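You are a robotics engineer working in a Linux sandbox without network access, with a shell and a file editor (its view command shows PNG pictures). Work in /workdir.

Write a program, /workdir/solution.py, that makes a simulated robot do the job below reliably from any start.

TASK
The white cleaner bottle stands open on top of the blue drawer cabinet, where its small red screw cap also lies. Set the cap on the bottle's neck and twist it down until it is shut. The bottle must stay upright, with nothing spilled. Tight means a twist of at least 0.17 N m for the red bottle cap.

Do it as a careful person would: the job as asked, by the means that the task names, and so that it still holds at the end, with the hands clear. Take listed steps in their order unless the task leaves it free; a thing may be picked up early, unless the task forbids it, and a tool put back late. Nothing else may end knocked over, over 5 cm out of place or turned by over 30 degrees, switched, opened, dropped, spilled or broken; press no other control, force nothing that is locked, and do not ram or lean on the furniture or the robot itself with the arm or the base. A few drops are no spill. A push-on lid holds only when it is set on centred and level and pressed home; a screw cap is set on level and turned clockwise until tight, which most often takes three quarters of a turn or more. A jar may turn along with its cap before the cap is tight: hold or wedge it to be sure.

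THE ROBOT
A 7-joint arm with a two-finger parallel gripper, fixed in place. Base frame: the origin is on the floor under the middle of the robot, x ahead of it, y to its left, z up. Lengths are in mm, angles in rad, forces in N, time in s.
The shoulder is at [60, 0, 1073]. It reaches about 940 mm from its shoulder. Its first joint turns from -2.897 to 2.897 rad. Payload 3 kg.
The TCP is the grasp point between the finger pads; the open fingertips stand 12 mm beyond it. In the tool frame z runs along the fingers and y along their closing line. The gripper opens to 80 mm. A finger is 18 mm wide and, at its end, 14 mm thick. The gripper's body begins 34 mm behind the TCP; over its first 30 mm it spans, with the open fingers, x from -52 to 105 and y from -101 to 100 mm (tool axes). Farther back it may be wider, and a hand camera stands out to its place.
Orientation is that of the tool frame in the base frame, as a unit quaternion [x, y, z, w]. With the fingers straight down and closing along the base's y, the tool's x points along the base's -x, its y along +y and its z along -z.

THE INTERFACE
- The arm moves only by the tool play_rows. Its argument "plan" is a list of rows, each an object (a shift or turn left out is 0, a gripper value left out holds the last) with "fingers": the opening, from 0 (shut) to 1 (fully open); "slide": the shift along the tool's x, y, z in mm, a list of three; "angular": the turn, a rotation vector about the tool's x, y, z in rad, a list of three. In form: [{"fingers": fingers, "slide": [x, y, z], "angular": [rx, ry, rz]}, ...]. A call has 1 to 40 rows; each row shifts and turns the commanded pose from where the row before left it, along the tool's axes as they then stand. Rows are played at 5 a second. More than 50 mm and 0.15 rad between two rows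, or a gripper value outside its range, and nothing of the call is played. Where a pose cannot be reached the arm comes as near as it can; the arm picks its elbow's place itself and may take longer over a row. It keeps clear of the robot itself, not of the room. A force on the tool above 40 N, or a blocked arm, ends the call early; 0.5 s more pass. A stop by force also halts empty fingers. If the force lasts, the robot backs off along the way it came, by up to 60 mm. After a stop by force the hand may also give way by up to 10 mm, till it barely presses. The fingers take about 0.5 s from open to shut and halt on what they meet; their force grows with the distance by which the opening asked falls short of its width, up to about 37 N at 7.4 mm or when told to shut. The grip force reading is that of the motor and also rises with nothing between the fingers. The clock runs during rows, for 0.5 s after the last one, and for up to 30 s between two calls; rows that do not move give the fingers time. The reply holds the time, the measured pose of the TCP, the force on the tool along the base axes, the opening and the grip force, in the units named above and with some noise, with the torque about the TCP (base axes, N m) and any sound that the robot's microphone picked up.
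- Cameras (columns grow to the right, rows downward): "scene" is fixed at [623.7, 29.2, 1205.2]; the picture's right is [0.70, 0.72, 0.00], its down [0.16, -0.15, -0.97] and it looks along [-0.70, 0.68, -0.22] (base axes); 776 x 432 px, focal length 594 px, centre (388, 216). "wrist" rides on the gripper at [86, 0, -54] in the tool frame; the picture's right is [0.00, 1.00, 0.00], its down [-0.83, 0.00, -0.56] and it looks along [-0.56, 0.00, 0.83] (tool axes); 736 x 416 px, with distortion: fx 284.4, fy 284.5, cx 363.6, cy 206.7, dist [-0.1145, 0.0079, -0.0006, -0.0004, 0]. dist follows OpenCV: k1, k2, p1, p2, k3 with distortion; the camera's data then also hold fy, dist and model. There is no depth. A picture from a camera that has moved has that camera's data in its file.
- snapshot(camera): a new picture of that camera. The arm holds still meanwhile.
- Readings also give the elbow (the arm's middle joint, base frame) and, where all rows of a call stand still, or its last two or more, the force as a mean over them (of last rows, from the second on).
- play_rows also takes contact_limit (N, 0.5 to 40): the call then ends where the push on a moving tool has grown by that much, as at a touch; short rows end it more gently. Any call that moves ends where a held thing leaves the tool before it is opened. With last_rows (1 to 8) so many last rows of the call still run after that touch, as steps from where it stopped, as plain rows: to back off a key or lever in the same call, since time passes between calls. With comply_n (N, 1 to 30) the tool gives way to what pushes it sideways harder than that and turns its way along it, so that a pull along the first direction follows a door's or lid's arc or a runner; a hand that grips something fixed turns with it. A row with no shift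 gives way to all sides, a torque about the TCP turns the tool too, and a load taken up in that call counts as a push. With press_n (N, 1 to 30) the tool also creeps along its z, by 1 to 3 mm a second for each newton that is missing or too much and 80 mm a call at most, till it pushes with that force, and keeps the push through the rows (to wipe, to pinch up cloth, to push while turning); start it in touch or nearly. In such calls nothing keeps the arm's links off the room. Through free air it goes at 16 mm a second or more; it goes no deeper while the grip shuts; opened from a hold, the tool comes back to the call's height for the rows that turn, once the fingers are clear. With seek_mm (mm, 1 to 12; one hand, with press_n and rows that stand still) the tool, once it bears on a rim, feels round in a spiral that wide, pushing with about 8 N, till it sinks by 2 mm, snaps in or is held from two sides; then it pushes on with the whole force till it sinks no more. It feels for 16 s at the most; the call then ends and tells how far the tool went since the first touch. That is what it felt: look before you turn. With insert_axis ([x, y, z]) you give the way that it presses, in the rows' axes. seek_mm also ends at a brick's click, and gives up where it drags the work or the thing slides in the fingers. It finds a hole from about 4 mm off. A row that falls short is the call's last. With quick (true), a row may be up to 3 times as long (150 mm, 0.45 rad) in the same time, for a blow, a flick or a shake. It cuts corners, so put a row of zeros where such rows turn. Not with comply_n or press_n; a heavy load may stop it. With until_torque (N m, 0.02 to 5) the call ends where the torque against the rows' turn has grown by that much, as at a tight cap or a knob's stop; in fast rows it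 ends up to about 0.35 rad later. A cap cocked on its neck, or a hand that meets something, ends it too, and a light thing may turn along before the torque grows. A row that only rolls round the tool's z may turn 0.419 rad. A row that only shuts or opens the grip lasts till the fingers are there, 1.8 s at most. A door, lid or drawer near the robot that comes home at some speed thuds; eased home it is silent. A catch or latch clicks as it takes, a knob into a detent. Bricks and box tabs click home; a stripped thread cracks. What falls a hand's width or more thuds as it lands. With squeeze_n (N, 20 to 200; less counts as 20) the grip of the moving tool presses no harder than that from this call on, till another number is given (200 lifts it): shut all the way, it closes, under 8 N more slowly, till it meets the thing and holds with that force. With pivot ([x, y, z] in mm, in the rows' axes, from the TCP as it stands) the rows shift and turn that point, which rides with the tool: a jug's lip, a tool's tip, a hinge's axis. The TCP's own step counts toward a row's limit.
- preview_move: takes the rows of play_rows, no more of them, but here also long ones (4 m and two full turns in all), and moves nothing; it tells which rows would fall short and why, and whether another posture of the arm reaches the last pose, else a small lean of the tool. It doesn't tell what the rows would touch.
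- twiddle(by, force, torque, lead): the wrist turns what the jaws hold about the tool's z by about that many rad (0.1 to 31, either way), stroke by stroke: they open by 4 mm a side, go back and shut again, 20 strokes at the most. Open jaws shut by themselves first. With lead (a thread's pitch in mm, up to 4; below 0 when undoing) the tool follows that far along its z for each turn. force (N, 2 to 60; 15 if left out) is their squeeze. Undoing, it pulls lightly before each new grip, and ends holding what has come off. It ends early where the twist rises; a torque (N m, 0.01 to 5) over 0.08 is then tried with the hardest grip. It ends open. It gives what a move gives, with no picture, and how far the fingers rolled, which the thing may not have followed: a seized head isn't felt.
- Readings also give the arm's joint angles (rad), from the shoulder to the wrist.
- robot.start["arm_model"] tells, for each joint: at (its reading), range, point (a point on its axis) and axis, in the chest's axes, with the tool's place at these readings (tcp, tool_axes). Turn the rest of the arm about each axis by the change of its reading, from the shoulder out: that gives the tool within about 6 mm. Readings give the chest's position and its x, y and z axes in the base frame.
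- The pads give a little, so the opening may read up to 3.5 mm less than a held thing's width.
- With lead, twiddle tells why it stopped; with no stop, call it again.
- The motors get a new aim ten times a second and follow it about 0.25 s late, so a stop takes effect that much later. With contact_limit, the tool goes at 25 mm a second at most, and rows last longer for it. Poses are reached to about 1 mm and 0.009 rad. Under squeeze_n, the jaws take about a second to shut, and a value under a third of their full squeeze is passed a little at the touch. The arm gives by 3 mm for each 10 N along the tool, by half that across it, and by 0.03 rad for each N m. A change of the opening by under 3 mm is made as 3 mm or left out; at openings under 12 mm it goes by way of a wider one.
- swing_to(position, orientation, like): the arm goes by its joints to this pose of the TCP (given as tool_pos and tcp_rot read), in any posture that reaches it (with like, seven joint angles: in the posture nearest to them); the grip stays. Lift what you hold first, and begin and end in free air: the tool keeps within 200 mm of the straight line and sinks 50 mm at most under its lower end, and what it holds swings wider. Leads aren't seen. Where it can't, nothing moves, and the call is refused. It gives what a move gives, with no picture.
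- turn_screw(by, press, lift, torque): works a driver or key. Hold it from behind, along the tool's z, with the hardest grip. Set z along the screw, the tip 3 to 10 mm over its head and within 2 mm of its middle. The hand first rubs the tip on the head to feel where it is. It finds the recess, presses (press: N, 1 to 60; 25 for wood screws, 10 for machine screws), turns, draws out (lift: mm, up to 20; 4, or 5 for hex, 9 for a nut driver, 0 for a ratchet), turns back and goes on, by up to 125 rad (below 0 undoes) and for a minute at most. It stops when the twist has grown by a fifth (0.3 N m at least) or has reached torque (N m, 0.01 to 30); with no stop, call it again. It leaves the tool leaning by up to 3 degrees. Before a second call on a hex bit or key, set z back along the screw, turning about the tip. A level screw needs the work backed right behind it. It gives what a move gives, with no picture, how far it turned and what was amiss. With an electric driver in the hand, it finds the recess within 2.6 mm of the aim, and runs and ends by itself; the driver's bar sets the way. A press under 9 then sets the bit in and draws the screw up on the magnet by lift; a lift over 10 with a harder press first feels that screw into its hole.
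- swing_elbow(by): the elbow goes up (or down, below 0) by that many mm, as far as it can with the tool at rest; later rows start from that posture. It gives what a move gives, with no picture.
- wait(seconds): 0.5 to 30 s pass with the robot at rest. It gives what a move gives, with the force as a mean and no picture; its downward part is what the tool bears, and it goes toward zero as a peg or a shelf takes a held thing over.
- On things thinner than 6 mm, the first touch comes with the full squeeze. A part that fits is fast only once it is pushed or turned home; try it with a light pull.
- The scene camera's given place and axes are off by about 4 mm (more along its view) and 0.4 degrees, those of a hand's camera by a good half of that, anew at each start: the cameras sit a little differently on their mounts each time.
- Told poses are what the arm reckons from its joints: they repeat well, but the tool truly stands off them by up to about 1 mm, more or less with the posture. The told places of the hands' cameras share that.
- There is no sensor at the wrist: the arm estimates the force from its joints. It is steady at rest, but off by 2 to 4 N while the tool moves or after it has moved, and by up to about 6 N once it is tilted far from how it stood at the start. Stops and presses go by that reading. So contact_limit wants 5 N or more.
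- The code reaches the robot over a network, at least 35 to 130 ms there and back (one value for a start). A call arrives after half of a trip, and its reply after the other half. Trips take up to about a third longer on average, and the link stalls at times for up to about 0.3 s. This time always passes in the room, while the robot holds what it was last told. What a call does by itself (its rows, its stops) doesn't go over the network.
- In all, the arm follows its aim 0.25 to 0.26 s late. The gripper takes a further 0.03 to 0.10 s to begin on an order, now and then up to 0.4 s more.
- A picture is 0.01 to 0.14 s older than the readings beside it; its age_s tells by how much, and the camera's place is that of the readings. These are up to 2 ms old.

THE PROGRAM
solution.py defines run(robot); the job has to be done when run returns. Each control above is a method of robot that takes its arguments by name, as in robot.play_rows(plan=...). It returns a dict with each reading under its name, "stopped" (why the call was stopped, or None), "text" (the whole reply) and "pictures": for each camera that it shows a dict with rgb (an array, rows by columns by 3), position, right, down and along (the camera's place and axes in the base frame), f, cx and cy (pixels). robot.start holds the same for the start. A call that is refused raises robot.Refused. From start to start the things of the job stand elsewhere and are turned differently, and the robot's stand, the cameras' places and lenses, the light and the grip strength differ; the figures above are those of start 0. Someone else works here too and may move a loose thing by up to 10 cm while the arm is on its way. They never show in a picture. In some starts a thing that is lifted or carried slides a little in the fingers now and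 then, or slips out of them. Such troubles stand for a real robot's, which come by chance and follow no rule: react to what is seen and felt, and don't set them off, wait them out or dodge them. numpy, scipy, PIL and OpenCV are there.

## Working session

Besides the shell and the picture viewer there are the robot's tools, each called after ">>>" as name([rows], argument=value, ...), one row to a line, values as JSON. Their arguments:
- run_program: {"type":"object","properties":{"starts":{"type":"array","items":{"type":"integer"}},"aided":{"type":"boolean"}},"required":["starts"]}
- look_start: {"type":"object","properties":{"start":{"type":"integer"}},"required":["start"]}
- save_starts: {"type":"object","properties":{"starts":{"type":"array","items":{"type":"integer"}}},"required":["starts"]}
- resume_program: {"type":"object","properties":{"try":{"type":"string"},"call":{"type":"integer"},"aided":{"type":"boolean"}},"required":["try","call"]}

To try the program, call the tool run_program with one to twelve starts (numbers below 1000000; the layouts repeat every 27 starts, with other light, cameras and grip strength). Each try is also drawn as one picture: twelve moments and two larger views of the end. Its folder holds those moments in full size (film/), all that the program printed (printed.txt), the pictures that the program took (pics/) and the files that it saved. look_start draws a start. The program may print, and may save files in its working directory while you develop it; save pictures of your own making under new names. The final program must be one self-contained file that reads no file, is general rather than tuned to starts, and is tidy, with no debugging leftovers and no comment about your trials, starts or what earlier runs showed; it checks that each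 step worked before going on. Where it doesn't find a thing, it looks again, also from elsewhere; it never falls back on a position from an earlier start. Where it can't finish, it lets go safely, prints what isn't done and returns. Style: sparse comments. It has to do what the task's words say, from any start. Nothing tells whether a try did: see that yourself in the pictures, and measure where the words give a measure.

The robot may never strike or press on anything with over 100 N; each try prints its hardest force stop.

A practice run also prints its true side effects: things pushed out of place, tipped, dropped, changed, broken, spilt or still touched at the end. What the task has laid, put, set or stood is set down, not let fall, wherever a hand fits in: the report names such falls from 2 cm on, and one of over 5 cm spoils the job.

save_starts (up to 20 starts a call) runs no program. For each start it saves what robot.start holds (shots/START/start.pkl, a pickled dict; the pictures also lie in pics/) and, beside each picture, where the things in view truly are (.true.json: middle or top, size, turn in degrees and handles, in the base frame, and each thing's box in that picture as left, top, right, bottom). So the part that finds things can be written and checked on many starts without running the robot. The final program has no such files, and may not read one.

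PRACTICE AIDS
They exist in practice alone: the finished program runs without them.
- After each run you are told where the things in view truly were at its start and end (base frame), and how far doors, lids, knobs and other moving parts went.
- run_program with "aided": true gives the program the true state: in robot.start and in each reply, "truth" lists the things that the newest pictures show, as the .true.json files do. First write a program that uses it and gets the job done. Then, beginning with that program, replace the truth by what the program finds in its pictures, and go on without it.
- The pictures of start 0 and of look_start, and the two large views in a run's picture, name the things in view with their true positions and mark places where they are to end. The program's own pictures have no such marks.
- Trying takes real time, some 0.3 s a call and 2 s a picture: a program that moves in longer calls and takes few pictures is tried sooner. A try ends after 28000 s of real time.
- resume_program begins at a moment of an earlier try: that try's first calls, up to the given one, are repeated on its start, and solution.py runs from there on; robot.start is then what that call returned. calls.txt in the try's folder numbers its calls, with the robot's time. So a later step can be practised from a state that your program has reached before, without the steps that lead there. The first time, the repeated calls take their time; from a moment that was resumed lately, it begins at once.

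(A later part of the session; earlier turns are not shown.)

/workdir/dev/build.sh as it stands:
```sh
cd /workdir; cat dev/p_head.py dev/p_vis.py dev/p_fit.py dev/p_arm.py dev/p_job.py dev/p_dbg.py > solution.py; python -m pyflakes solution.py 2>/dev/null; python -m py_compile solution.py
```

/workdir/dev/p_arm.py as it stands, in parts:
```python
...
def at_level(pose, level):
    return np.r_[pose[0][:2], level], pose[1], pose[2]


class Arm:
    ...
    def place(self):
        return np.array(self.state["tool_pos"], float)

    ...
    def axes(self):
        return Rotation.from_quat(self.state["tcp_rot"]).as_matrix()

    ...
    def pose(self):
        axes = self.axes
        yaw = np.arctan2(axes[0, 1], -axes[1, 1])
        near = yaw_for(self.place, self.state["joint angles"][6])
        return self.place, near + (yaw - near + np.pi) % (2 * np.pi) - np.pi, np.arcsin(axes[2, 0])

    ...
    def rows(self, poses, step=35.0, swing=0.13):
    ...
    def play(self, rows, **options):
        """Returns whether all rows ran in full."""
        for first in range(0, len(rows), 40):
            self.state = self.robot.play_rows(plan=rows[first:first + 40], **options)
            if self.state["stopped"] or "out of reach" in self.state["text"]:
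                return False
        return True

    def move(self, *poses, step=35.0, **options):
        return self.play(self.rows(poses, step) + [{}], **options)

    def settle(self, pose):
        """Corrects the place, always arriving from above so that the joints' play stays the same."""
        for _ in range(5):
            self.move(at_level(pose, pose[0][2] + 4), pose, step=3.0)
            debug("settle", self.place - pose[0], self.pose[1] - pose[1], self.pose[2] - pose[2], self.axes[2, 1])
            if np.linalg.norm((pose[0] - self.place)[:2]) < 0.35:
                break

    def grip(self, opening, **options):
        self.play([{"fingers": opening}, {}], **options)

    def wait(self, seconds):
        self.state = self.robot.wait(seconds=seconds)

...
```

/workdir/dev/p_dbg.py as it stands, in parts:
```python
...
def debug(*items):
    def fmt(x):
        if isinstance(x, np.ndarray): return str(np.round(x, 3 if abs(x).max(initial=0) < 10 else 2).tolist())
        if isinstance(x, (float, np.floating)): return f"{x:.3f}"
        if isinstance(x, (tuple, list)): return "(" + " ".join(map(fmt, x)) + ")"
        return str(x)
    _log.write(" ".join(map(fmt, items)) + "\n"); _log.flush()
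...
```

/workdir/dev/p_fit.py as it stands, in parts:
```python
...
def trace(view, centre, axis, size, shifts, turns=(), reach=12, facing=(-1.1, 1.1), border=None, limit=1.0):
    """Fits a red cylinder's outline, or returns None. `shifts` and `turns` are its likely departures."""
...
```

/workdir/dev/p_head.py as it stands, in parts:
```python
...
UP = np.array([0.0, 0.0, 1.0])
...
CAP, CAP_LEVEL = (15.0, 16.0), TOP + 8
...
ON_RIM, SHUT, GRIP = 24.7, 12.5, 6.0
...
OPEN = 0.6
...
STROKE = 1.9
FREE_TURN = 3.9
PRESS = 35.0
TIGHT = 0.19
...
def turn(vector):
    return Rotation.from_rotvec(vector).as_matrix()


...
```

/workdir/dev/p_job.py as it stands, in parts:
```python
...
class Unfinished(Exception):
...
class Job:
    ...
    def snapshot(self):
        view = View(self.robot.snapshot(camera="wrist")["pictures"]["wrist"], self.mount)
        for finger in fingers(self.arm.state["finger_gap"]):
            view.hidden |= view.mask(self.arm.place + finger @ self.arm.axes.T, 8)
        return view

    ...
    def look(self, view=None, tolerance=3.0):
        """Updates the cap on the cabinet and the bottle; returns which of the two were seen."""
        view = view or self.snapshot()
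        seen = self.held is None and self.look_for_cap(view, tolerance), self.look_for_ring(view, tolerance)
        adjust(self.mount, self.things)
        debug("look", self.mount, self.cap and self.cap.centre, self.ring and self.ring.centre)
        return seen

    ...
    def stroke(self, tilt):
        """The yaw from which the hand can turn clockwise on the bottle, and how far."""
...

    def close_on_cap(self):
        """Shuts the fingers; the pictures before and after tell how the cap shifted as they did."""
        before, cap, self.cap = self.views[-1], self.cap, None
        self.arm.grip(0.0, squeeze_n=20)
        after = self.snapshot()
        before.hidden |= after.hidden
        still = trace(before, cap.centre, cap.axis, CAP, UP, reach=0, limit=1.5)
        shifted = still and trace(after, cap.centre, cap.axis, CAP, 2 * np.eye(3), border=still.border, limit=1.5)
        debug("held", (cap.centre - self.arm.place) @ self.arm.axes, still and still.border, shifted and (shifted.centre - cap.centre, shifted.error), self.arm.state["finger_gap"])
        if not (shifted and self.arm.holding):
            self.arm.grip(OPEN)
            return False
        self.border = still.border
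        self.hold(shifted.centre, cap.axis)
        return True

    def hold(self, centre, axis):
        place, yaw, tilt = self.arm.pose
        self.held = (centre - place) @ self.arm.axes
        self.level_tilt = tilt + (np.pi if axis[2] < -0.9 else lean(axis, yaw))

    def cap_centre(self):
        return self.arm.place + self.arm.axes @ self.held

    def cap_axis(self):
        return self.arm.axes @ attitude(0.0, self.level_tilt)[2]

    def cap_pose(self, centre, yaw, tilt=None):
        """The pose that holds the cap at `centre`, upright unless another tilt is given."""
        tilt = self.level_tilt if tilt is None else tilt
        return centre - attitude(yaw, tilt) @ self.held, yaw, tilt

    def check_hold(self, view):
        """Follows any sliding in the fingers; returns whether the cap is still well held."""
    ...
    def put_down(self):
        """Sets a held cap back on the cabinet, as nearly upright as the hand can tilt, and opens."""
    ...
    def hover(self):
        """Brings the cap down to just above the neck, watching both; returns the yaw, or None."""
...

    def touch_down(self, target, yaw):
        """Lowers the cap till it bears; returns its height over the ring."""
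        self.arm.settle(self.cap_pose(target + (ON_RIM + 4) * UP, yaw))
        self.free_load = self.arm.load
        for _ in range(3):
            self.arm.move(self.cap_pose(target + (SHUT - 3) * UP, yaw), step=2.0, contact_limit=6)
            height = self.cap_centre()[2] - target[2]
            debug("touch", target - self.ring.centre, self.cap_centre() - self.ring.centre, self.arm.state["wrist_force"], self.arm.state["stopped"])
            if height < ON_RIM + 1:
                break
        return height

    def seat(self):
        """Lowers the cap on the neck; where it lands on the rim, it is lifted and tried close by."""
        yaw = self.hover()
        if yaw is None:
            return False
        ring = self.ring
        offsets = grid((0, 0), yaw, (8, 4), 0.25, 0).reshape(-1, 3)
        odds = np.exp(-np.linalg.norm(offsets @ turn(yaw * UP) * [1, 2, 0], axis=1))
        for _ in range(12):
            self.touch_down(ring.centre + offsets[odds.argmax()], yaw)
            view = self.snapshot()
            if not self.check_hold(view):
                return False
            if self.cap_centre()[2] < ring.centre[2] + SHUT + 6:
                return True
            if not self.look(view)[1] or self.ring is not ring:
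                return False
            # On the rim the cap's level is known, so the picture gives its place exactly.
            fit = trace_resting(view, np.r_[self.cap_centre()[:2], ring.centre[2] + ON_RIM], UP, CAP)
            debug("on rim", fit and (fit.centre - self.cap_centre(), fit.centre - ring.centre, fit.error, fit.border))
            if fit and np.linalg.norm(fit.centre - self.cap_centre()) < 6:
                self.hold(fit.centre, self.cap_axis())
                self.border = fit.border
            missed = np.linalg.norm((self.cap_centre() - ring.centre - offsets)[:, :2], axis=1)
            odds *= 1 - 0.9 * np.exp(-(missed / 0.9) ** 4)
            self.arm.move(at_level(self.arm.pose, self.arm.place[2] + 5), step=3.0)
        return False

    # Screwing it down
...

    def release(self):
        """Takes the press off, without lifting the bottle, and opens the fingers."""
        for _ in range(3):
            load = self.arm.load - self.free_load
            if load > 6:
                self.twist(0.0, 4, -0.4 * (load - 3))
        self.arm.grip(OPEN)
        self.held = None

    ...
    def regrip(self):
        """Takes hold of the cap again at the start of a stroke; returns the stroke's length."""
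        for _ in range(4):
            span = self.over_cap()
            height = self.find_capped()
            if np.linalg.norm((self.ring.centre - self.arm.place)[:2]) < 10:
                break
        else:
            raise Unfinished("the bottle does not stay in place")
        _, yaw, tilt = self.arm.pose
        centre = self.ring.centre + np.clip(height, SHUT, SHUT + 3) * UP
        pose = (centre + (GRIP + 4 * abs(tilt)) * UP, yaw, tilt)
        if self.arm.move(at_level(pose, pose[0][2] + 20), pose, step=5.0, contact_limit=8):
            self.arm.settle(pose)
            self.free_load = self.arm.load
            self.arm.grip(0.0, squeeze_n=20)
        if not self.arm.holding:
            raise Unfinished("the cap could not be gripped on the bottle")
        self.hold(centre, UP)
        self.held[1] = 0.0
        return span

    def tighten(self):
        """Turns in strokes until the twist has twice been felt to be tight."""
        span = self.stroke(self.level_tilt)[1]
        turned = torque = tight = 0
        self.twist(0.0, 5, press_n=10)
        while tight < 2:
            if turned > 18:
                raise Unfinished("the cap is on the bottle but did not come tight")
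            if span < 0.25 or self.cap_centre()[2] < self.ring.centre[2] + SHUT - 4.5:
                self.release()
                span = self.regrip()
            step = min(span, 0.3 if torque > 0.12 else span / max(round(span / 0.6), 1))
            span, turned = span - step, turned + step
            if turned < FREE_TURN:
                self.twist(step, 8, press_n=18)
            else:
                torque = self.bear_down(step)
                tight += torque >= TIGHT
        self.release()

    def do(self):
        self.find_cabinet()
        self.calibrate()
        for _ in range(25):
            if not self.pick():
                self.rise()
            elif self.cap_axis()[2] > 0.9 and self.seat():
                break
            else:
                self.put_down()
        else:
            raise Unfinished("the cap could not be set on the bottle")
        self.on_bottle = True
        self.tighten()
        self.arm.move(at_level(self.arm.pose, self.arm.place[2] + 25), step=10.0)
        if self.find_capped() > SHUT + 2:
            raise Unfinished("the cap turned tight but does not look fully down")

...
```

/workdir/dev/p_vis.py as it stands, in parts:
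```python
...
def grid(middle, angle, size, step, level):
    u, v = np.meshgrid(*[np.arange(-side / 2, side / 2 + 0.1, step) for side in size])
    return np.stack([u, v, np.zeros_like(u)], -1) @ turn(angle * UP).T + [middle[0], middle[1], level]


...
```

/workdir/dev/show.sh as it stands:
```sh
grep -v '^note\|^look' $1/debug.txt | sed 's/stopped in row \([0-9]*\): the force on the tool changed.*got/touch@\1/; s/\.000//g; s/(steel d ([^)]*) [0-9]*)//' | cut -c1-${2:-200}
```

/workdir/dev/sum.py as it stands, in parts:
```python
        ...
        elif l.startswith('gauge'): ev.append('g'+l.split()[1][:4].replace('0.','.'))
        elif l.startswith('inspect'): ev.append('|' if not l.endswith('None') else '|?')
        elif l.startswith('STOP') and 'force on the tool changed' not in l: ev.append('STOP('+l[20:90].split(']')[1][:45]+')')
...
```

```bash
cd /workdir; sed -n 308,340p dev/p_job.py; ls runs | tail -15; sh dev/show.sh runs/022_start5 230 | head -150
```

```text
    def cap_pose(self, centre, yaw, tilt=None):
        """The pose that holds the cap at `centre`, upright unless another tilt is given."""
        tilt = self.level_tilt if tilt is None else tilt
        return centre - attitude(yaw, tilt) @ self.held, yaw, tilt

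    def check_hold(self, view):
        """Follows any sliding in the fingers; returns whether the cap is still well held."""
        centre, axis, across = self.cap_centre(), self.cap_axis(), self.arm.axes[:, 1]
        fit = self.arm.holding and trace(view, centre, axis, CAP, [4 * axis, across], 0.1 * across,
                                         reach=26, border=self.border, limit=1.5)
        debug("hold", fit and ((fit.centre - centre) @ self.arm.axes, np.cross(axis, fit.axis) @ across, fit.error, len(fit.planes)), self.arm.state["finger_gap"])
        if not fit:
            return False
        if fit.axis @ axis < np.cos(0.06):
            debug("SWING")
            self.hold(fit.centre, fit.axis)
        elif np.linalg.norm(fit.centre - centre) > 0.8:
            debug("SLIP")
            self.hold(fit.centre, axis)
        return True

    def put_down(self):
        """Sets a held cap back on the cabinet, as nearly upright as the hand can tilt, and opens."""
        if self.arm.holding:
            self.rise()
            tilt = np.clip(self.level_tilt, *TILT_RANGE)
            level = resting_level(turn([0, self.level_tilt - tilt, 0]) @ UP)
            options = []
            for x, y in itertools.product(range(-140, 141, 70), (70, 130, 190)):
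                spot = np.r_[(self.cabinet.middle + self.cabinet.axes @ [x, y, 0])[:2], level]
                for yaw in yaw_for(spot, WRISTS[2:-2:3]):
                    pose = self.cap_pose(spot, yaw, tilt)
                    pose = at_level(pose, max(pose[0][2], lowest(tilt)))
020_start17
020_start26
020_start6
021_start12
021_start17
021_start24
021_start26
022_start1
022_start2
022_start24
022_start3
022_start4
022_start5
022_start7
022_start8
PIC 4 ([107.0, 377.1, 1199.5] 3.891 -0.002) 0.312 ((cleaner (233 717 874) 0))
PIC 6.100 ([106.8, 377.3, 1200.2] 4.586 0) -0.290 ((cleaner (233 717 874) 0))
PIC 8.100 ([106.5, 377.1, 1200.3] 5.293 -0) -0.913 ((cleaner (233 717 874) 0))
NEW THING (15 16) [153.27, 716.03, 808.0] [0.0, 0.0, 1.0] 0.130 None
hollow 5.178 [0.0, 0.0, 1.0] 1 1.866 0.058
NEW THING (14.800 2) [232.4, 716.98, 931.0] [0.0, 0.0, 1.0] 0.117 None
hollow 4.998 [0.0, 0.0, 1.0] 1 1.890 0.060
hollow 5.117 [0.0, 0.0, 1.0] 1 1.828 0.071
PIC 12.900 ([237.8, 721.8, 1024.2] 5.467 0.002) -0.859 ((cleaner (233 717 874) 0) (red bot (155 720 808) 0) )
hollow 11.900 [0.0, 0.0, 1.0] 1 1.707 0.047
PIC 16 ([233.9, 716.1, 1025.6] 4.477 -0) 0.087 ((cleaner (233 717 874) 0) (red bot (155 720 808) 0) )
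hollow 13.704 [0.0, 0.0, 1.0] 1 1.415 0.075
PIC 19 ([233.4, 717.2, 1024.5] 3.473 -0.002) 1.045 ((cleaner (233 717 874) 0) (red bot (155 720 808) 0) )
hollow 15.580 [0.0, 0.0, 1.0] 1 1.326 0.105
dish [277.91, 813.07, 850.0] 0.172
option 22.590 ([155.94, 719.0, 816.8] 3.180 -0.436) 20.239
PIC 23.700 ([156.1, 718.9, 1000.1] 3.179 -0.431) 1.695 ((cleaner (233 717 874) 0) (red bot (155 720 808) 0) )
hollow 16.852 [0.0, 0.0, 1.0] 1 1.231 0.068
dish [273.91, 813.07, 850.0] 0.188
PIC 30.400 ([156.0, 718.2, 860.9] 3.180 -0.439) 1.812 ((cleaner (233 717 874) 0) (red bot (155 720 808) 0) )
hollow 19.611 [0.0, 0.0, 1.0] 1 1.151 0.050
PIC 33.300 ([155.6, 719.0, 817.4] 3.180 -0.439) 1.841 ((cleaner (233 717 874) 0) (red bot (155 720 808) 0) )
hollow 8.685 [0.0, 0.0, 1.0] 1 1.225 0.100
PIC 35.400 ([155.9, 719.1, 817.7] 3.178 -0.433) 1.838 ((cleaner (233 717 874) 0) (red bot (155 720 808) 0) )
held [4.227, 0.435, 9.512] 0.092 ([-0.092, 0.269, 0.028] 0.221) 28.600
PIC 44.400 ([234.7, 717.8, 999.9] 5.619 -0.434) -1.215 ((cleaner (233 717 874) 0) (red bot (236 718 990) 1) )
hold ([0.471, -2.0, 1.019] -0.021 0.103 38) 28.600
SLIP
PIC 45.900 ([232.7, 715.4, 984.9] 5.629 -0.430) -1.227 ((cleaner (233 717 874) 0) (red bot (234 716 975) 1) )
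hold ([0.099, -0.354, 0.214] -0.026 0.175 40) 28.600
PIC 47.300 ([233.7, 715.5, 972.9] 5.629 -0.430) -1.232 ((cleaner (233 717 874) 0) (red bot (235 716 963) 1) )
hold ([0.322, -0.116, 0.696] -0.034 0.192 41) 28.600
settle [-0.068, 0.077, 0.006] -0.004 -0.005 0.004
STOP 50.700 [234.0, 715.8, 965.8] touch@6 () (0.735 0.731 0.670 1.525 -0.017 0.855 -1.230)
touch [0.0, 0.0, 0.0] [0.47, 0.17, 23.7] (-0.400 1.400 0) touch@6
PIC 50.700 ([234.0, 715.8, 965.8] 5.620 -0.438) -1.230 ((cleaner (233 717 874) 0) (red bot (235 716 956) 1) )
hold ([0.101, 0.132, 0.219] -0.022 0.180 39) 28.600
on rim ([3.545, -2.742, 0.981] [4.01, -2.55, 24.7] 0.269 0.359)
settle [0.375, -0.036, -0.175] 0.004 0.002 -0.003
settle [0.375, 0.264, 0.625] 0.005 -0.007 0.002
settle [-1.325, 0.264, -0.475] -0.002 0.002 -0.001
settle [0.275, 0.164, 0.225] -0.002 0.002 -0.001
STOP 59.800 [230.5, 718.8, 966.2] touch@5 () (0.747 0.733 0.667 1.517 -0.028 0.857 -1.220)
touch [0.0, 0.0, 0.0] [0.6, 0.45, 25.14] (0.800 0.700 -0.700) touch@5
PIC 59.800 ([230.5, 718.8, 966.2] 5.622 -0.431) -1.220 ((cleaner (233 717 874) 0) (red bot (232 719 956) 1) )
hold ([-0.064, -0.393, -0.139] 0.001 0.151 36) 28.600
on rim ([-1.606, 1.461, -0.41] [-1.0, 1.92, 24.7] 0.272 0.186)
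settle [-0.232, 0.427, -0.107] -0.002 -0.002 0.011
settle [-0.132, -0.373, -0.007] 0.006 0.003 -0.001
settle [-0.232, -0.373, 0.493] -0.002 0.002 -0.001
settle [-0.132, 0.627, 0.293] -0.004 -0.005 0.002
settle [-0.032, -0.273, -0.107] 0.006 0 -0.002
STOP 71.700 [231.5, 716.9, 956.8] touch@10 () (0.744 0.742 0.665 1.532 -0.033 0.834 -1.225)
touch [0.0, 0.0, 0.0] [0.0, 0.04, 15.3] (0.100 0.400 1.100) touch@10
PIC 71.700 ([231.5, 716.9, 956.8] 5.622 -0.432) -1.225 ((cleaner (233 718 874) 1) (red bot (233 717 947) 1) )
hold ([0.106, -0.015, 0.23] -0.001 0.241 39) 28.600
twist 0 0 10 [0.76, 0.14, 15.09] [0.001, -0.002] (-1.300 -0.400 9.400) (0.180 -0.230 -0.090) 28.600 37.700 None
twist 0.630 0 18 [-0.26, 0.62, 14.39] [-0.001, -0.003] (-1.500 -2.700 17.600) (0.010 0.110 -0.100) 28.600 38.500 None
twist 0.630 0 18 [-0.8, -0.33, 13.88] [0.001, -0.004] (-0.700 -1.100 18.300) (-0.190 0.060 -0.050) 28.600 38.200 None
twist 0.630 0 18 [-0.78, 0.99, 13.71] [0.002, 0.007] (-1.800 -2.400 18.400) (-0.260 0.020 -0.020) 28.600 37.600 None
twist 0 -6.100 None [-0.68, -0.21, 13.69] [0.0, -0.002] (-1.300 1.400 10.300) (-0.320 0.140 -0.010) 28.600 38.100 None
twist 0 -2.900 None [-0.12, -0.04, 13.9] [0.004, 0.002] (-1.400 0.300 5.800) (-0.020 0.220 -0.020) 28.600 37.900 None
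PIC 91.900 ([233.9, 716.1, 976.6] 5.628 0.003) -1.080 ((cleaner (233 719 874) 0) (red bot (233 719 945) 0) )
inspect 0.569 ([-0.301, 2.252, 0.0] 0.139) (13.564 0.403)
settle [-0.402, -0.421, -0.675] 0 0 0.001
settle [-0.302, 0.679, 0.625] 0 0 0.001
settle [-0.102, -0.221, -0.575] 0 -0.002 -0.004
twist 0.630 0 18 [-0.4, 0.45, 12.96] [-0.002, -0.007] (-3.400 -2.800 17.600) (-0.060 0.040 -0.040) 28.600 37.200 None
twist 0.630 0 18 [0.12, 1.5, 12.86] [-0.002, 0.003] (-2.700 -2 17.400) (-0.010 0.030 -0.180) 28.600 37.600 None
twist 0.630 0 18 [-0.56, 0.33, 12.36] [-0.003, -0.005] (-3 -0.300 18) (0.120 -0.070 -0.270) 28.600 37.700 None
twist 0 -6.100 None [0.22, 0.49, 12.36] [0.001, 0.002] (-1.600 0.200 9.500) (0.330 -0.260 -0.130) 28.600 37.500 None
twist 0 -2.700 None [0.32, -0.98, 12.56] [0.001, -0.004] (-0.300 1.800 5.900) (0.360 -0.020 -0.160) 28.600 37.400 None
twist 0 -1.300 None [-0.07, -0.5, 12.46] [-0.001, -0.0] (-0.400 1.800 4.600) (0.310 -0.150 -0.120) 28.600 37.400 None
PIC 116.800 ([234.9, 719.2, 976.2] 5.625 0.004) -1.075 ((cleaner (237 716 874) 0) (red bot (237 716 944) 0) )
inspect 0.275 ([4.74, -3.176, 0.0] 0.190) (12.139 0.425)
settle [0.158, -0.145, 0.084] -0.002 0.007 0.001
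twist 0 0 28 [-0.05, 1.61, 12.1] [0.0, -0.012] (-1.800 -3.100 25.700) (-0.030 0.100 0) 28.900 38.600 None
twist 0 2 None [0.03, 1.51, 12.0] [0.003, -0.011] (-2.300 -2.300 28.400) (-0.060 0.010 -0.080) 28.900 38.100 None
twist 0.190 2 None [-0.44, 0.46, 11.5] [0.001, -0.001] (-2.300 -3.600 31.700) (0.020 0.080 -0.190) 28.900 38 None
twist 0.220 1.200 None [-0.31, 0.56, 11.4] [0.001, 0.003] (-3.700 -4.200 33.400) (0.220 0.110 -0.010) 28.900 37.300 None
twist 0.220 0.500 None [-0.58, 0.17, 11.1] [-0.0, 0.002] (-3.500 -2.600 34.400) (0.380 0.020 -0.080) 28.900 37.200 None
gauge 0.090 (-3.500 -2.400 34.500)
twist 0 0.100 None [-0.38, 0.39, 11.0] [0.0, -0.001] (-4.200 -2 32.600) (0.430 0.070 -0.170) 28.900 38.100 None
twist 0.190 0.800 None [-0.73, 0.33, 10.8] [-0.003, -0.007] (-4 0.400 35.200) (0.360 0.090 0.070) 28.900 37.200 None
twist 0.220 -0.200 None [0.9, 1.38, 10.7] [-0.003, 0.001] (-1.800 2.600 34.400) (0.600 0.080 0.190) 28.900 38.200 None
twist 0.220 0.200 None [3.52, -0.41, 10.9] [-0.002, -0.002] (1.500 2.300 33.400) (0.330 -0.150 -0.100) 28.900 38.400 None
gauge 0.180 (1.300 1.600 33.500)
twist 0 0.600 None [2.64, -0.52, 10.7] [-0.006, 0.0] (4 1.400 33.700) (0.350 -0.230 -0.410) 28.900 37.800 None
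twist 0.090 0.400 None [1.92, -0.85, 10.9] [-0.001, 0.004] (4.300 -2.500 36.200) (0.240 -0.060 0.030) 28.900 37.100 None
twist 0.100 -0.600 None [-0.07, -1.16, 10.7] [-0.0, 0.005] (2.800 -5.100 35) (0 -0.310 -0.160) 28.900 37.600 None
twist 0.100 -0.200 None [-1.88, -0.87, 10.8] [0.002, 0.005] (1 -6 36.600) (0.260 -0.190 -0.140) 28.900 37.700 None
gauge 0.120 (0.600 -4.400 35.900)
twist 0 -0.500 None [-1.58, 0.14, 10.8] [0.003, 0.003] (-1 -5.600 35.300) (0.040 -0.080 -0.200) 28.900 37.700 None
twist 0.100 -0.300 None [-1.86, 0.69, 10.7] [0.001, -0.007] (-3.200 -1.900 35.300) (0.040 -0.140 -0.080) 28.900 37.600 None
twist 0.120 -0.200 None [-1.63, 1.28, 10.8] [-0.002, -0.007] (-2.500 2.200 33.200) (0.340 -0.100 -0.040) 28.900 37.400 None
twist 0.120 0.700 None [-0.02, 1.45, 10.6] [-0.001, -0.004] (-2.700 6.400 31.600) (0.260 -0.260 -0.080) 28.900 37.800 None
gauge 0.120 (-2.800 4.900 31.700)
twist 0 -11.600 None [0.34, -0.39, 11.0] [0.005, 0.003] (-1 4.300 16.800) (0.740 -0.060 -0.300) 28.900 37.600 None
twist 0 -5.600 None [0.03, -1.44, 10.8] [0.007, 0.011] (-0.500 2.800 9.300) (0.480 -0.050 -0.290) 28.900 37.500 None
twist 0 -2.600 None [-0.35, -1.52, 10.8] [0.003, 0.008] (-2.600 1.200 5.500) (0.230 0.150 -0.290) 28.900 37.800 None
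PIC 196.600 ([238.4, 714.5, 972.3] 5.617 0.009) -1.063 ((cleaner (241 716 874) 0) (red bot (241 716 944) 0) )
inspect 0.305 ([3.024, 0.959, 0.0] 0.301) (11.535 0.413)
settle [-0.366, -0.704, 0.464] 0 0 0.001
settle [-0.266, 0.396, -0.236] 0 0 0.001
settle [-0.166, -0.304, -0.436] 0 0 0.001
twist 0 0 28 [-0.44, 1.6, 12.4] [-0.002, -0.007] (-3.800 -5.600 28.100) (0.020 0.070 -0.220) 28.600 37.800 None
twist 0 2 None [-0.05, 1.4, 12.5] [0.0, -0.008] (-2.800 -3.800 30.300) (0.150 0.010 -0.150) 28.600 37.700 None
twist 0.090 1.700 None [-0.33, 1.97, 12.3] [-0.002, -0.001] (-4.300 -2 33) (0.120 0.240 -0.040) 28.600 37.600 None
twist 0.100 0.700 None [-0.02, 1.41, 12.1] [-0.002, -0.006] (-1.400 4.200 31.600) (0.260 0.060 -0.280) 28.600 38 None
twist 0.100 1.200 None [0.71, 1.09, 12.0] [-0.007, -0.001] (0 3.900 32.200) (0.270 0.040 -0.060) 28.600 38.100 None
gauge 0.060 (-0.800 2.500 32.500)
twist 0 1 None [1.2, 0.67, 11.7] [-0.003, 0.001] (-2 4.200 32.800) (0.270 -0.050 -0.130) 28.600 37.700 None
twist 0.160 0.700 None [1.9, -0.91, 11.5] [-0.002, 0.0] (3.200 0.800 34.900) (0.320 0.020 0.030) 28.600 37.600 None
twist 0.190 -0 None [-0.11, -1.81, 11.3] [0.003, 0.001] (0.700 -2.600 35.200) (0.260 -0.190 0.080) 28.600 37.700 None
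twist 0.190 -0.100 None [-2.58, -0.31, 11.4] [0.002, 0.002] (-3.900 -3.100 35.100) (0.290 -0.120 -0.010) 28.600 37.400 None
gauge 0.150 (-3.500 -2 34.900)
twist 0 -0.100 None [-1.9, 0.28, 11.3] [0.004, 0.002] (-5.500 -1.900 34.900) (0.270 -0.150 -0.180) 28.600 37 None
twist 0.090 -0.200 None [-0.99, 0.92, 11.4] [0.004, -0.004] (-4.900 0.600 34.100) (0.440 -0.070 0.060) 28.600 38 None
twist 0.100 0.200 None [0.17, 1.22, 11.3] [-0.003, -0.005] (-3.200 3.100 34.400) (0.260 0.050 -0.010) 28.600 37.400 None
twist 0.100 0.100 None [1.47, 0.7, 11.3] [-0.002, -0.001] (-2.700 4.200 32.700) (0.310 -0.330 -0.110) 28.600 36.900 None
gauge 0.150 (-3.100 3.300 33.400)
twist 0 0.500 None [1.18, -0.19, 11.4] [-0.004, -0.002] (-0.300 4.800 32.900) (0.320 -0.190 -0.250) 28.600 37.400 None
twist 0.090 0.700 None [1.86, -0.54, 11.5] [0.0, 0.006] (1.900 1.300 34.200) (0.220 -0.230 0.110) 28.600 37.600 None
twist 0.100 0.300 None [1.37, -0.85, 11.5] [0.0, 0.006] (2.600 -0.500 35.900) (0.190 -0.240 0) 28.600 37.700 None
twist 0.100 -0.400 None [0.3, -1.8, 11.2] [-0.003, -0.003] (3.200 0.400 36.100) (0.010 -0.190 -0.070) 28.600 38.100 None
gauge -0.040 (2.200 -1.100 36.300)
twist 0 -0.600 None [-0.02, -0.71, 11.3] [-0.0, -0.001] (-0.800 -4.200 35.300) (0.150 -0.490 -0.010) 28.600 37.400 None
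twist 0.140 -0.200 None [-1.71, 0.09, 11.3] [0.001, -0.002] (0.200 -1.500 35.700) (0.190 -0.130 -0.070) 28.600 37.700 None
twist 0.160 -0.300 None [-1.12, 1.5, 11.1] [0.004, -0.007] (-2 1.900 33.900) (0.230 -0.370 -0.140) 28.600 37.900 None
twist 0.160 0.400 None [0.01, 1.55, 11.0] [0.001, 0.001] (-1.700 3.900 33.700) (0.410 -0.330 0.060) 28.600 37.500 None
gauge 0.160 (-0.900 3.200 33.900)
twist 0 -12.400 None [-0.51, -0.75, 11.2] [0.005, 0.0] (-1.800 5.800 17.100) (0.660 -0.180 -0.140) 28.600 37.700 None
twist 0 -5.600 None [-0.7, -1.3, 11.3] [0.003, 0.01] (-1.700 3.600 9.200) (0.450 -0.120 -0.240) 28.600 37.500 None
twist 0 -2.500 None [-0.48, -1.4, 11.3] [0.001, 0.009] (-2.500 2.300 3.600) (0.330 0.130 -0.240) 28.600 37.800 None
PIC 294.300 ([241.6, 715.5, 972.3] 5.612 0.010) -1.082 ((cleaner (243 717 874) 0) (red bot (243 717 944) 0) )
inspect 0.271 ([2.503, -0.339, 0.0] 0.216) (11.568 0.391)
settle [0.231, -0.265, 0.661] -0.002 -0.005 0.002
settle [-0.469, 0.135, -0.139] 0.006 0 -0.001
settle [0.331, 0.035, 0.461] -0.002 0 -0.001
twist 0 0 28 [-0.17, 2.15, 12.3] [0.002, -0.011] (-3.800 -4.800 27) (-0.040 0.250 -0.060) 28.600 38 None
twist 0 2 None [-1.03, 1.54, 12.0] [-0.004, -0.009] (-2.600 -2 24.400) (0.140 0.400 -0.040) 28.600 38.400 None
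twist 0.090 2 None [-1.03, 1.32, 11.8] [-0.002, -0.003] (-3.900 -3.300 32.500) (-0.030 0.190 0.070) 28.600 38.100 None
twist 0.100 0.800 None [0.08, 1.76, 11.9] [0.0, -0.007] (-4.600 2.600 32) (0.190 -0.130 -0.060) 28.600 38 None
twist 0.100 1 None [0.83, 1.35, 11.6] [-0.005, -0.003] (-1.800 4.800 34.200) (0.290 0.050 -0.110) 28.600 38.400 None
gauge 0.100 (-3.800 3.500 34.400)
twist 0 0.100 None [1.02, 1.04, 11.6] [-0.004, -0.001] (-1.500 4.200 33.400) (0.430 -0.070 -0.160) 28.600 37.900 None
twist 0.160 0.500 None [2.25, -0.68, 11.5] [-0.003, 0.005] (2.500 4.400 33) (0.360 0.040 -0.010) 28.600 38.200 None
twist 0.190 0.600 None [1.95, -1.87, 11.3] [0.004, 0.005] (2 -2.800 35.700) (0.290 -0.330 -0.050) 28.600 37.800 None
twist 0.190 -0.300 None [-0.89, -1.32, 11.4] [0.0, -0.002] (-2.100 -3.600 36.400) (0.160 -0.170 -0.010) 28.600 38.400 None
gauge 0.050 (-0.800 -2.700 35.200)
```

```bash
cd /workdir; cat shots/0/pics/*wrist.true.json | head -60; ls shots | head -50; cat runs/022_start5/printed.txt; ls runs/022_start5; sed -n 1,12p runs/022_start5/calls.txt | cut -c1-200
```

```text
{"time_s": 0.0, "things": [{"name": "cleaner bottle", "centre": [71.0, 594.0, 874.0], "size": [56.0, 56.0, 148.0], "yaw": -27.0, "tilt": 0, "foot_top_z": [800.0, 948.0], "box": [387, 148, 436, 226]}, {"name": "sponge", "centre": [-140.0, 580.0, 736.0], "corners": [[-110.0, 625.0, 749.0], [-170.0, 625.0, 723.0], [-170.0, 535.0, 723.0], [-110.0, 535.0, 723.0]], "top_z": 752.0, "box": [366, -12, 438, 39]}]}0
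1
10
11
12
13
14
15
16
17
18
19
2
20
21
22
23
24
25
26
27
28
29
3
30
31
32
33
34
35
36
37
38
39
4
5
6
7
8
9
The cap is on the bottle and tight.
calls.txt
debug.txt
film
film.png
pics
printed.txt
solution.py
1 0.1 s preview_move
2 2.1 s play_rows
3 4.0 s play_rows
4 4.1 s snapshot
5 6.1 s play_rows
6 6.1 s snapshot
7 8.1 s play_rows
8 8.2 s snapshot
9 12.9 s play_rows
10 13.0 s snapshot
11 16.0 s play_rows
12 16.0 s snapshot
```

```bash
cd /workdir; cp dev/p_job.py dev/p_job_v2.py; python - <<'EOF'
import re
s=open('dev/p_job.py').read()

old=s[s.index('    def close_on_cap(self):'):s.index('    def hold(self, centre, axis):')]
new='''    def close_on_cap(self):
        """Shuts the fingers; the pictures before and after tell how the cap shifted as they did."""
        before, cap, self.cap = self.views[-1], self.cap, None
        self.arm.grip(0.0, squeeze_n=20)
        after = self.snapshot()
        before.hidden |= after.hidden
        forward, across, along = self.arm.axes.T
        centred = cap.centre - (cap.centre - self.arm.place) @ across * across
        still = trace(before, cap.centre, cap.axis, CAP, UP, reach=0, limit=1.5)
        shifted = still and trace(after, centred, cap.axis, CAP, [2 * forward, 2 * along], border=still.border, limit=1.5)
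        debug("held", (cap.centre - self.arm.place) @ self.arm.axes, still and still.border, shifted and ((shifted.centre - cap.centre) @ self.arm.axes, shifted.error), self.arm.state["finger_gap"])
        if not (shifted and self.arm.holding):
            self.arm.grip(OPEN)
            return False
        self.border = still.border
        self.hold(shifted.centre, cap.axis)
        return True

'''
s=s.replace(old,new)

old=s[s.index('    def check_hold(self, view):'):s.index('    def put_down(self):')]
new='''    def check_hold(self, view):
        """Follows any sliding in the fingers; returns whether the cap is still well held."""
        centre, axis, across = self.cap_centre(), self.cap_axis(), self.arm.axes[:, 1]
        fit = self.arm.holding and trace(view, centre, axis, CAP, 4 * UP, 0.1 * across,
                                         reach=26, border=self.border, limit=1.5)
        debug("hold", fit and (fit.centre[2] - centre[2], np.cross(axis, fit.axis) @ across, fit.error, len(fit.planes)), self.arm.state["finger_gap"])
        if not fit:
            return False
        if fit.axis @ axis < np.cos(0.06):
            debug("SWING")
            self.hold(fit.centre, fit.axis)
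        elif abs(fit.centre[2] - centre[2]) > 1.5:
            debug("SLIP")
            self.hold(fit.centre, axis)
        return True

'''
s=s.replace(old,new)

old=s[s.index('    def touch_down(self, target, yaw):'):s.index('    def release(self):')]
new='''    def touch_down(self, target, yaw):
        """Lowers the cap till it bears on something."""
        self.arm.settle(self.cap_pose(target + (ON_RIM + 4) * UP, yaw))
        self.free_load = self.arm.load
        for _ in range(3):
            self.arm.move(self.cap_pose(target + (SHUT - 3) * UP, yaw), step=2.0, contact_limit=6)
            debug("touch", target - self.ring.centre, self.cap_centre() - self.ring.centre, self.arm.state["wrist_force"], self.arm.state["stopped"])
            if self.cap_centre()[2] < target[2] + ON_RIM + 2:
                break

    def seat(self):
        """Lowers the cap on the neck; where it lands on the rim, it is lifted and tried close by."""
        yaw = self.hover()
        if yaw is None:
            return False
        ring = self.ring
        offsets = grid((0, 0), yaw, (8, 4), 0.25, 0).reshape(-1, 3)
        odds = np.exp(-np.linalg.norm(offsets @ turn(yaw * UP) * [1, 1.5, 0], axis=1))
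        for _ in range(12):
            self.touch_down(ring.centre + offsets[odds.argmax()], yaw)
            view = self.snapshot()
            if not self.check_hold(view):
                return False
            if self.cap_centre()[2] < ring.centre[2] + SHUT + 6:
                return True
            if not self.look(view)[1] or self.ring is not ring:
                return False
            missed = np.linalg.norm((self.cap_centre() - ring.centre - offsets)[:, :2], axis=1)
            odds *= 1 - 0.9 * np.exp(-(missed / 0.9) ** 4)
            self.arm.move(at_level(self.arm.pose, self.arm.place[2] + 5), step=3.0)
        return False

    # Screwing it down

    def twist(self, angle, rows, push=0.0, centring=True, **options):
        """Turns the cap clockwise while going down by `push` and, if centring, back to the bottle's axis."""
        start, yaw = self.cap_centre(), self.arm.pose[1]
        shift = np.r_[(self.ring.centre - start)[:2] * 0.7, -push]
        poses = [self.cap_pose(start + part * shift, yaw - part * angle) for part in np.arange(1, rows + 1) / rows]
        plan = self.arm.rows(poses)
        if not centring:
            down = -self.arm.axes[2]
            plan = [{"slide": (down * push / rows).tolist(), "angular": (down * angle / rows).tolist(),}] * rows
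            options["pivot"] = self.held.tolist()
        if "press_n" in options:
            options["insert_axis"] = (-self.arm.axes[2]).tolist()
        done = self.arm.play([dict(row, fingers=0.0) for row in plan], squeeze_n=200, **options)
        debug("twist", round(angle, 2), round(push, 1), options.get("press_n"), self.cap_centre() - self.ring.centre, self.cap_axis()[:2], self.arm.state["wrist_force"], self.arm.state["wrist_torque"], self.arm.state["finger_gap"], self.arm.state["finger_force"], self.arm.state["stopped"])
        return done

    def bear_down(self, angle):
        """Twists while pressing the bottle on the cabinet so that it holds, and returns the twist.

        The torque reading has an offset, so the twist is taken as what fades while the hand rests.
        """
        if self.arm.load < 25:
            self.twist(0.0, 8, press_n=28)
        for _ in range(5):
            missing = PRESS - np.linalg.norm(self.arm.state["wrist_force"])
            if abs(missing) < 1.5 and np.linalg.norm((self.cap_centre() - self.ring.centre)[:2]) < 0.5:
                break
            if not self.twist(0.0, 4, np.clip(0.4 * missing, -2.0, 2.0)):
                return 0.0
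        if not self.twist(angle, 12, centring=False):
            return 0.0
        strained = self.arm.state["wrist_torque"][2]
        self.arm.wait(7.0)
        self.arm.wait(1.0)
        debug("gauge", strained - self.arm.state["wrist_torque"][2], self.arm.state["wrist_force"])
        debug_truth(self)
        return strained - self.arm.state["wrist_torque"][2]

'''
s=s.replace(old,new)

s=s.replace('''        self.hold(centre, UP)
        self.held[1] = 0.0
        return span
''','''        self.hold(centre, UP)
        self.held[1] = 0.0
        self.ring.centre[:2] = self.cap_centre()[:2]
        return span
''')

old=s[s.index('    def tighten(self):'):s.index('    def do(self):')]
new='''    def tighten(self):
        """Turns in strokes until the twist has twice been felt to be tight."""
        span = self.stroke(self.level_tilt)[1]
        turned = torque = tight = 0
        debug_truth(self)
        self.twist(0.0, 5, press_n=10)
        while tight < 3:
            if turned > 9:
                raise Unfinished("the cap is on the bottle but did not come tight")
            if span < 0.25 or torque > 0.1 or self.cap_centre()[2] < self.ring.centre[2] + SHUT - 4.5:
                self.release()
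                span = self.regrip()
            step = min(span, 0.3 if torque > 0.1 else span / max(round(span / 0.5), 1))
            span, turned = span - step, turned + step
            debug("turned", turned)
            if turned < FREE_TURN:
                self.twist(step, 8, press_n=18)
                debug_truth(self)
            else:
                torque = self.bear_down(step)
                tight += torque >= TIGHT
        self.release()

'''
s=s.replace(old,new)
open('dev/p_job.py','w').write(s)

d=open('dev/p_dbg.py').read()
d+='''
def debug_truth(job):
    if "truth" not in job.robot.start: return
    r = job.robot.snapshot(camera="wrist")
    t = {x["name"]: x for x in r.get("truth", [])}
    b, c = t.get("cleaner bottle"), t.get("red bottle cap")
    if b and c:
        rel = b["yaw"] - c["yaw"]
        if not hasattr(job, "_rel"): job._rel0 = job._rel = rel
        job._rel += (rel - job._rel + 90) % 360 - 90
        debug("TRUE rel", job._rel - job._rel0, "bottle", b["yaw"], b["centre"], b["tilt"], "cap", c["yaw"], c["centre"], c["tilt"], r["wrist_torque"][2])
    else: debug("TRUE none", list(t))
'''
open('dev/p_dbg.py','w').write(d)

m=open('dev/sum.py').read()
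m=m.replace("        elif l.startswith('inspect')","        elif l.startswith('TRUE rel'): ev.append('(%.0f)'%float(l.split()[2]))\n        elif l.startswith('inspect')")
open('dev/sum.py','w').write(m)
EOF
sed -i 's/^FREE_TURN = 3.9/FREE_TURN = 3.2/' dev/p_head.py; sh dev/build.sh
```

```text
(no output)
```

>>> run_program(starts=[5,9,10,11,13,14], aided=true)

```text
start 5: the program crashed; ended at 210 s after 148 calls; force stops 0; side effects: solvent/cap is still touched; picture: runs/023_start5/film.png
truly, at the start (base frame, mm): cleaner bottle middle [233.0, 717.0, 874.0], turned 64.0 degrees; blue wiping cloth middle [342.0, 532.0, 801.0], its own corners [[216.0, 410.0, 801.0], [455.0, 405.0, 802.0], [462.0, 647.0, 801.0], [223.0, 651.0, 801.0]], 100% lying open
truly, at the end (base frame, mm): cleaner bottle middle [233.0, 718.0, 874.0], turned 64.0 degrees; red bottle cap middle [233.0, 717.0, 947.0], turned 169.0 degrees; steel dish middle [275.0, 820.0, 825.0], turned 0.0 degrees; blue wiping cloth middle [342.0, 532.0, 801.0], its own corners [[216.0, 410.0, 801.0], [455.0, 405.0, 802.0], [462.0, 647.0, 801.0], [223.0, 651.0, 801.0]], 100% lying open; tub lid middle [-40.0, 800.0, 776.0], turned 0.0 degrees; parts tub middle [-40.0, 800.0, 749.0], turned 0.0 degrees; top cabinet drawer middle [340.0, 524.0, 670.0], slid to 0.0 (shut 0.0, open 420.0); sponge middle [-40.0, 630.0, 736.0]
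truly, parts that move: top cabinet drawer slides from 0 (shut) to 420 (open) mm: 0 at the start, 0 to 0 on the way, 0 at the end
Traceback (most recent call last):
  File "solution.py", line 1049, in run
    job.do()
    ~~~~~~^^
  File "solution.py", line 1034, in do
    self.tighten()
    ~~~~~~~~~~~~^^
  File "solution.py", line 1002, in tighten
    debug_truth(self)
    ~~~~~~~~~~~^^^^^^
  File "solution.py", line 1093, in debug_truth
    debug("TRUE rel", job._rel - job._rel0, "bottle", b["yaw"], b["centre"], b["tilt"], "cap", c["yaw"], c["centre"], c["tilt"], r["wrist_torque"][2])
                                                                                                                                 ~^^^^^^^^^^^^^^^^
KeyError: 'wrist_torque'

start 9: the program crashed; ended at 131 s after 94 calls; force stops 0; side effects: solvent/cap is still touched; picture: runs/023_start9/film.png
truly, at the start (base frame, mm): cleaner bottle middle [287.0, 745.0, 874.0], turned -122.0 degrees; sponge middle [-140.0, 580.0, 736.0]; job card middle [-320.0, 590.0, 720.0], turned -3.0 degrees
truly, at the end (base frame, mm): cleaner bottle middle [287.0, 745.0, 874.0], turned -122.0 degrees; red bottle cap middle [287.0, 745.0, 946.0], turned 58.0 degrees; steel dish middle [220.0, 843.0, 825.0], turned 0.0 degrees; blue wiping cloth middle [242.0, 482.0, 801.0], its own corners [[116.0, 360.0, 801.0], [355.0, 355.0, 802.0], [362.0, 597.0, 801.0], [123.0, 601.0, 801.0]], 100% lying open
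truly, parts that move: top cabinet drawer slides from 0 (shut) to 420 (open) mm: 0 at the start, 0 to 0 on the way, 0 at the end
Traceback (most recent call last):
  File "solution.py", line 1049, in run
    job.do()
    ~~~~~~^^
  File "solution.py", line 1034, in do
    self.tighten()
    ~~~~~~~~~~~~^^
  File "solution.py", line 1002, in tighten
    debug_truth(self)
    ~~~~~~~~~~~^^^^^^
  File "solution.py", line 1093, in debug_truth
    debug("TRUE rel", job._rel - job._rel0, "bottle", b["yaw"], b["centre"], b["tilt"], "cap", c["yaw"], c["centre"], c["tilt"], r["wrist_torque"][2])
                                                                                                                                 ~^^^^^^^^^^^^^^^^
KeyError: 'wrist_torque'

start 10: the program crashed; ended at 55 s after 39 calls; force stops 0; side effects: solvent/cap is still touched; picture: runs/023_start10/film.png
truly, at the start (base frame, mm): cleaner bottle middle [174.0, 719.0, 874.0], turned 135.0 degrees; blue wiping cloth middle [292.0, 482.0, 801.0], its own corners [[166.0, 360.0, 801.0], [405.0, 355.0, 802.0], [412.0, 597.0, 801.0], [173.0, 601.0, 801.0]], 100% lying open
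truly, at the end (base frame, mm): cleaner bottle middle [173.0, 719.0, 874.0], turned 135.0 degrees; red bottle cap middle [174.0, 719.0, 947.0], turned -27.0 degrees; steel dish middle [425.0, 770.0, 825.0], turned 0.0 degrees; blue wiping cloth middle [292.0, 482.0, 801.0], its own corners [[166.0, 360.0, 801.0], [405.0, 355.0, 802.0], [412.0, 597.0, 801.0], [173.0, 601.0, 801.0]], 100% lying open; tub lid middle [-90.0, 750.0, 776.0], turned 0.0 degrees; parts tub middle [-90.0, 750.0, 749.0], turned 0.0 degrees; sponge middle [-90.0, 580.0, 736.0]; top cabinet drawer middle [290.0, 474.0, 670.0], slid to 0.0 (shut 0.0, open 420.0)
truly, parts that move: top cabinet drawer slides from 0 (shut) to 420 (open) mm: 0 at the start, 0 to 0 on the way, 0 at the end
Traceback (most recent call last):
  File "solution.py", line 1049, in run
    job.do()
    ~~~~~~^^
  File "solution.py", line 1034, in do
    self.tighten()
    ~~~~~~~~~~~~^^
  File "solution.py", line 1002, in tighten
    debug_truth(self)
    ~~~~~~~~~~~^^^^^^
  File "solution.py", line 1093, in debug_truth
    debug("TRUE rel", job._rel - job._rel0, "bottle", b["yaw"], b["centre"], b["tilt"], "cap", c["yaw"], c["centre"], c["tilt"], r["wrist_torque"][2])
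                                                                                                                                 ~^^^^^^^^^^^^^^^^
KeyError: 'wrist_torque'

start 11: the program crashed; ended at 55 s after 37 calls; force stops 0; side effects: solvent/cap is still touched; picture: runs/023_start11/film.png
truly, at the start (base frame, mm): cleaner bottle middle [107.0, 738.0, 874.0], turned 1.0 degrees; blue wiping cloth middle [342.0, 482.0, 801.0], its own corners [[216.0, 360.0, 801.0], [455.0, 355.0, 802.0], [462.0, 597.0, 801.0], [223.0, 601.0, 801.0]], 100% lying open
truly, at the end (base frame, mm): cleaner bottle middle [106.0, 738.0, 874.0], turned 1.0 degrees; red bottle cap middle [107.0, 738.0, 947.0], turned -2.0 degrees; tub lid middle [-40.0, 750.0, 776.0], turned 0.0 degrees; parts tub middle [-40.0, 750.0, 749.0], turned 0.0 degrees; steel dish middle [320.0, 866.0, 825.0], turned 0.0 degrees; label printer plug middle [-40.0, 925.0, 753.0], turned 0.0 degrees; sponge middle [-40.0, 580.0, 736.0]; label printer cord middle [-108.0, 876.0, 733.0]; rubber stamp middle [-175.0, 790.0, 759.0], turned 90.0 degrees; blue ink pad middle [-165.0, 690.0, 726.0], turned 0.0 degrees; blue wiping cloth middle [342.0, 482.0, 801.0], its own corners [[216.0, 360.0, 801.0], [455.0, 355.0, 802.0], [462.0, 597.0, 801.0], [223.0, 601.0, 801.0]], 100% lying open; print button middle [-257.0, 750.0, 784.0], slid to -0.0 (shut 0.0, open 3.0); label printer lid middle [-285.0, 833.0, 811.0], turned to -0.0 degrees (shut 0.0, open 100.0); job card middle [-220.0, 590.0, 720.0], turned -3.0 degrees; label printer middle [-285.0, 790.0, 762.0], turned 0.0 degrees
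truly, parts that move: print button slides from 0 (shut) to 3 (open) mm: -0 at the start, -0 to -0 on the way, -0 at the end; label printer lid turns from 0 (shut) to 100 (open) degrees: -0 at the start, -0 to -0 on the way, -0 at the end
Traceback (most recent call last):
  File "solution.py", line 1049, in run
    job.do()
    ~~~~~~^^
  File "solution.py", line 1034, in do
    self.tighten()
    ~~~~~~~~~~~~^^
  File "solution.py", line 1002, in tighten
    debug_truth(self)
    ~~~~~~~~~~~^^^^^^
  File "solution.py", line 1093, in debug_truth
    debug("TRUE rel", job._rel - job._rel0, "bottle", b["yaw"], b["centre"], b["tilt"], "cap", c["yaw"], c["centre"], c["tilt"], r["wrist_torque"][2])
                                                                                                                                 ~^^^^^^^^^^^^^^^^
KeyError: 'wrist_torque'

start 13: the program crashed; ended at 49 s after 35 calls; force stops 0; side effects: solvent/cap is still touched; picture: runs/023_start13/film.png
truly, at the start (base frame, mm): cleaner bottle middle [205.0, 734.0, 874.0], turned 85.0 degrees; blue wiping cloth middle [292.0, 482.0, 801.0], its own corners [[166.0, 360.0, 801.0], [405.0, 355.0, 802.0], [412.0, 597.0, 801.0], [173.0, 601.0, 801.0]], 100% lying open
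truly, at the end (base frame, mm): cleaner bottle middle [205.0, 736.0, 874.0], turned 85.0 degrees; red bottle cap middle [205.0, 736.0, 947.0], turned 137.0 degrees; steel dish middle [426.0, 770.0, 825.0], turned 0.0 degrees; blue wiping cloth middle [292.0, 482.0, 801.0], its own corners [[166.0, 360.0, 801.0], [405.0, 355.0, 802.0], [412.0, 597.0, 801.0], [173.0, 601.0, 801.0]], 100% lying open; tub lid middle [-90.0, 750.0, 776.0], turned 0.0 degrees; parts tub middle [-90.0, 750.0, 749.0], turned 0.0 degrees; top cabinet drawer middle [290.0, 474.0, 670.0], slid to 0.0 (shut 0.0, open 420.0); sponge middle [-90.0, 580.0, 736.0]; label printer plug middle [-90.0, 925.0, 753.0], turned 0.0 degrees; label printer cord middle [-158.0, 876.0, 733.0]
truly, parts that move: top cabinet drawer slides from 0 (shut) to 420 (open) mm: 0 at the start, 0 to 0 on the way, 0 at the end; middle cabinet drawer slides from 0 (shut) to 420 (open) mm: 0 at the start, 0 to 0 on the way, 0 at the end
Traceback (most recent call last):
  File "solution.py", line 1049, in run
    job.do()
    ~~~~~~^^
  File "solution.py", line 1034, in do
    self.tighten()
    ~~~~~~~~~~~~^^
  File "solution.py", line 1002, in tighten
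    debug_truth(self)
    ~~~~~~~~~~~^^^^^^
  File "solution.py", line 1093, in debug_truth
    debug("TRUE rel", job._rel - job._rel0, "bottle", b["yaw"], b["centre"], b["tilt"], "cap", c["yaw"], c["centre"], c["tilt"], r["wrist_torque"][2])
                                                                                                                                 ~^^^^^^^^^^^^^^^^
KeyError: 'wrist_torque'

start 14: the program crashed; ended at 116 s after 84 calls; force stops 0; side effects: solvent/cap is still touched; picture: runs/023_start14/film.png
truly, at the start (base frame, mm): cleaner bottle middle [241.0, 650.0, 874.0], turned 179.0 degrees; blue wiping cloth middle [242.0, 482.0, 801.0], its own corners [[116.0, 360.0, 801.0], [355.0, 355.0, 802.0], [362.0, 597.0, 801.0], [123.0, 601.0, 801.0]], 100% lying open
truly, at the end (base frame, mm): cleaner bottle middle [242.0, 651.0, 874.0], turned 179.0 degrees; red bottle cap middle [242.0, 651.0, 947.0], turned 144.0 degrees; steel dish middle [273.0, 770.0, 825.0], turned 0.0 degrees; blue wiping cloth middle [242.0, 482.0, 801.0], its own corners [[116.0, 360.0, 801.0], [355.0, 355.0, 802.0], [362.0, 597.0, 801.0], [123.0, 601.0, 801.0]], 100% lying open; top cabinet drawer middle [240.0, 474.0, 670.0], slid to 0.0 (shut 0.0, open 420.0); tub lid middle [-140.0, 750.0, 776.0], turned 0.0 degrees; sponge middle [-140.0, 580.0, 736.0]; parts tub middle [-140.0, 750.0, 749.0], turned 0.0 degrees
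truly, parts that move: top cabinet drawer slides from 0 (shut) to 420 (open) mm: 0 at the start, 0 to 0 on the way, 0 at the end
Traceback (most recent call last):
  File "solution.py", line 1049, in run
    job.do()
    ~~~~~~^^
  File "solution.py", line 1034, in do
    self.tighten()
    ~~~~~~~~~~~~^^
  File "solution.py", line 1002, in tighten
    debug_truth(self)
    ~~~~~~~~~~~^^^^^^
  File "solution.py", line 1093, in debug_truth
    debug("TRUE rel", job._rel - job._rel0, "bottle", b["yaw"], b["centre"], b["tilt"], "cap", c["yaw"], c["centre"], c["tilt"], r["wrist_torque"][2])
                                                                                                                                 ~^^^^^^^^^^^^^^^^
KeyError: 'wrist_torque'
```

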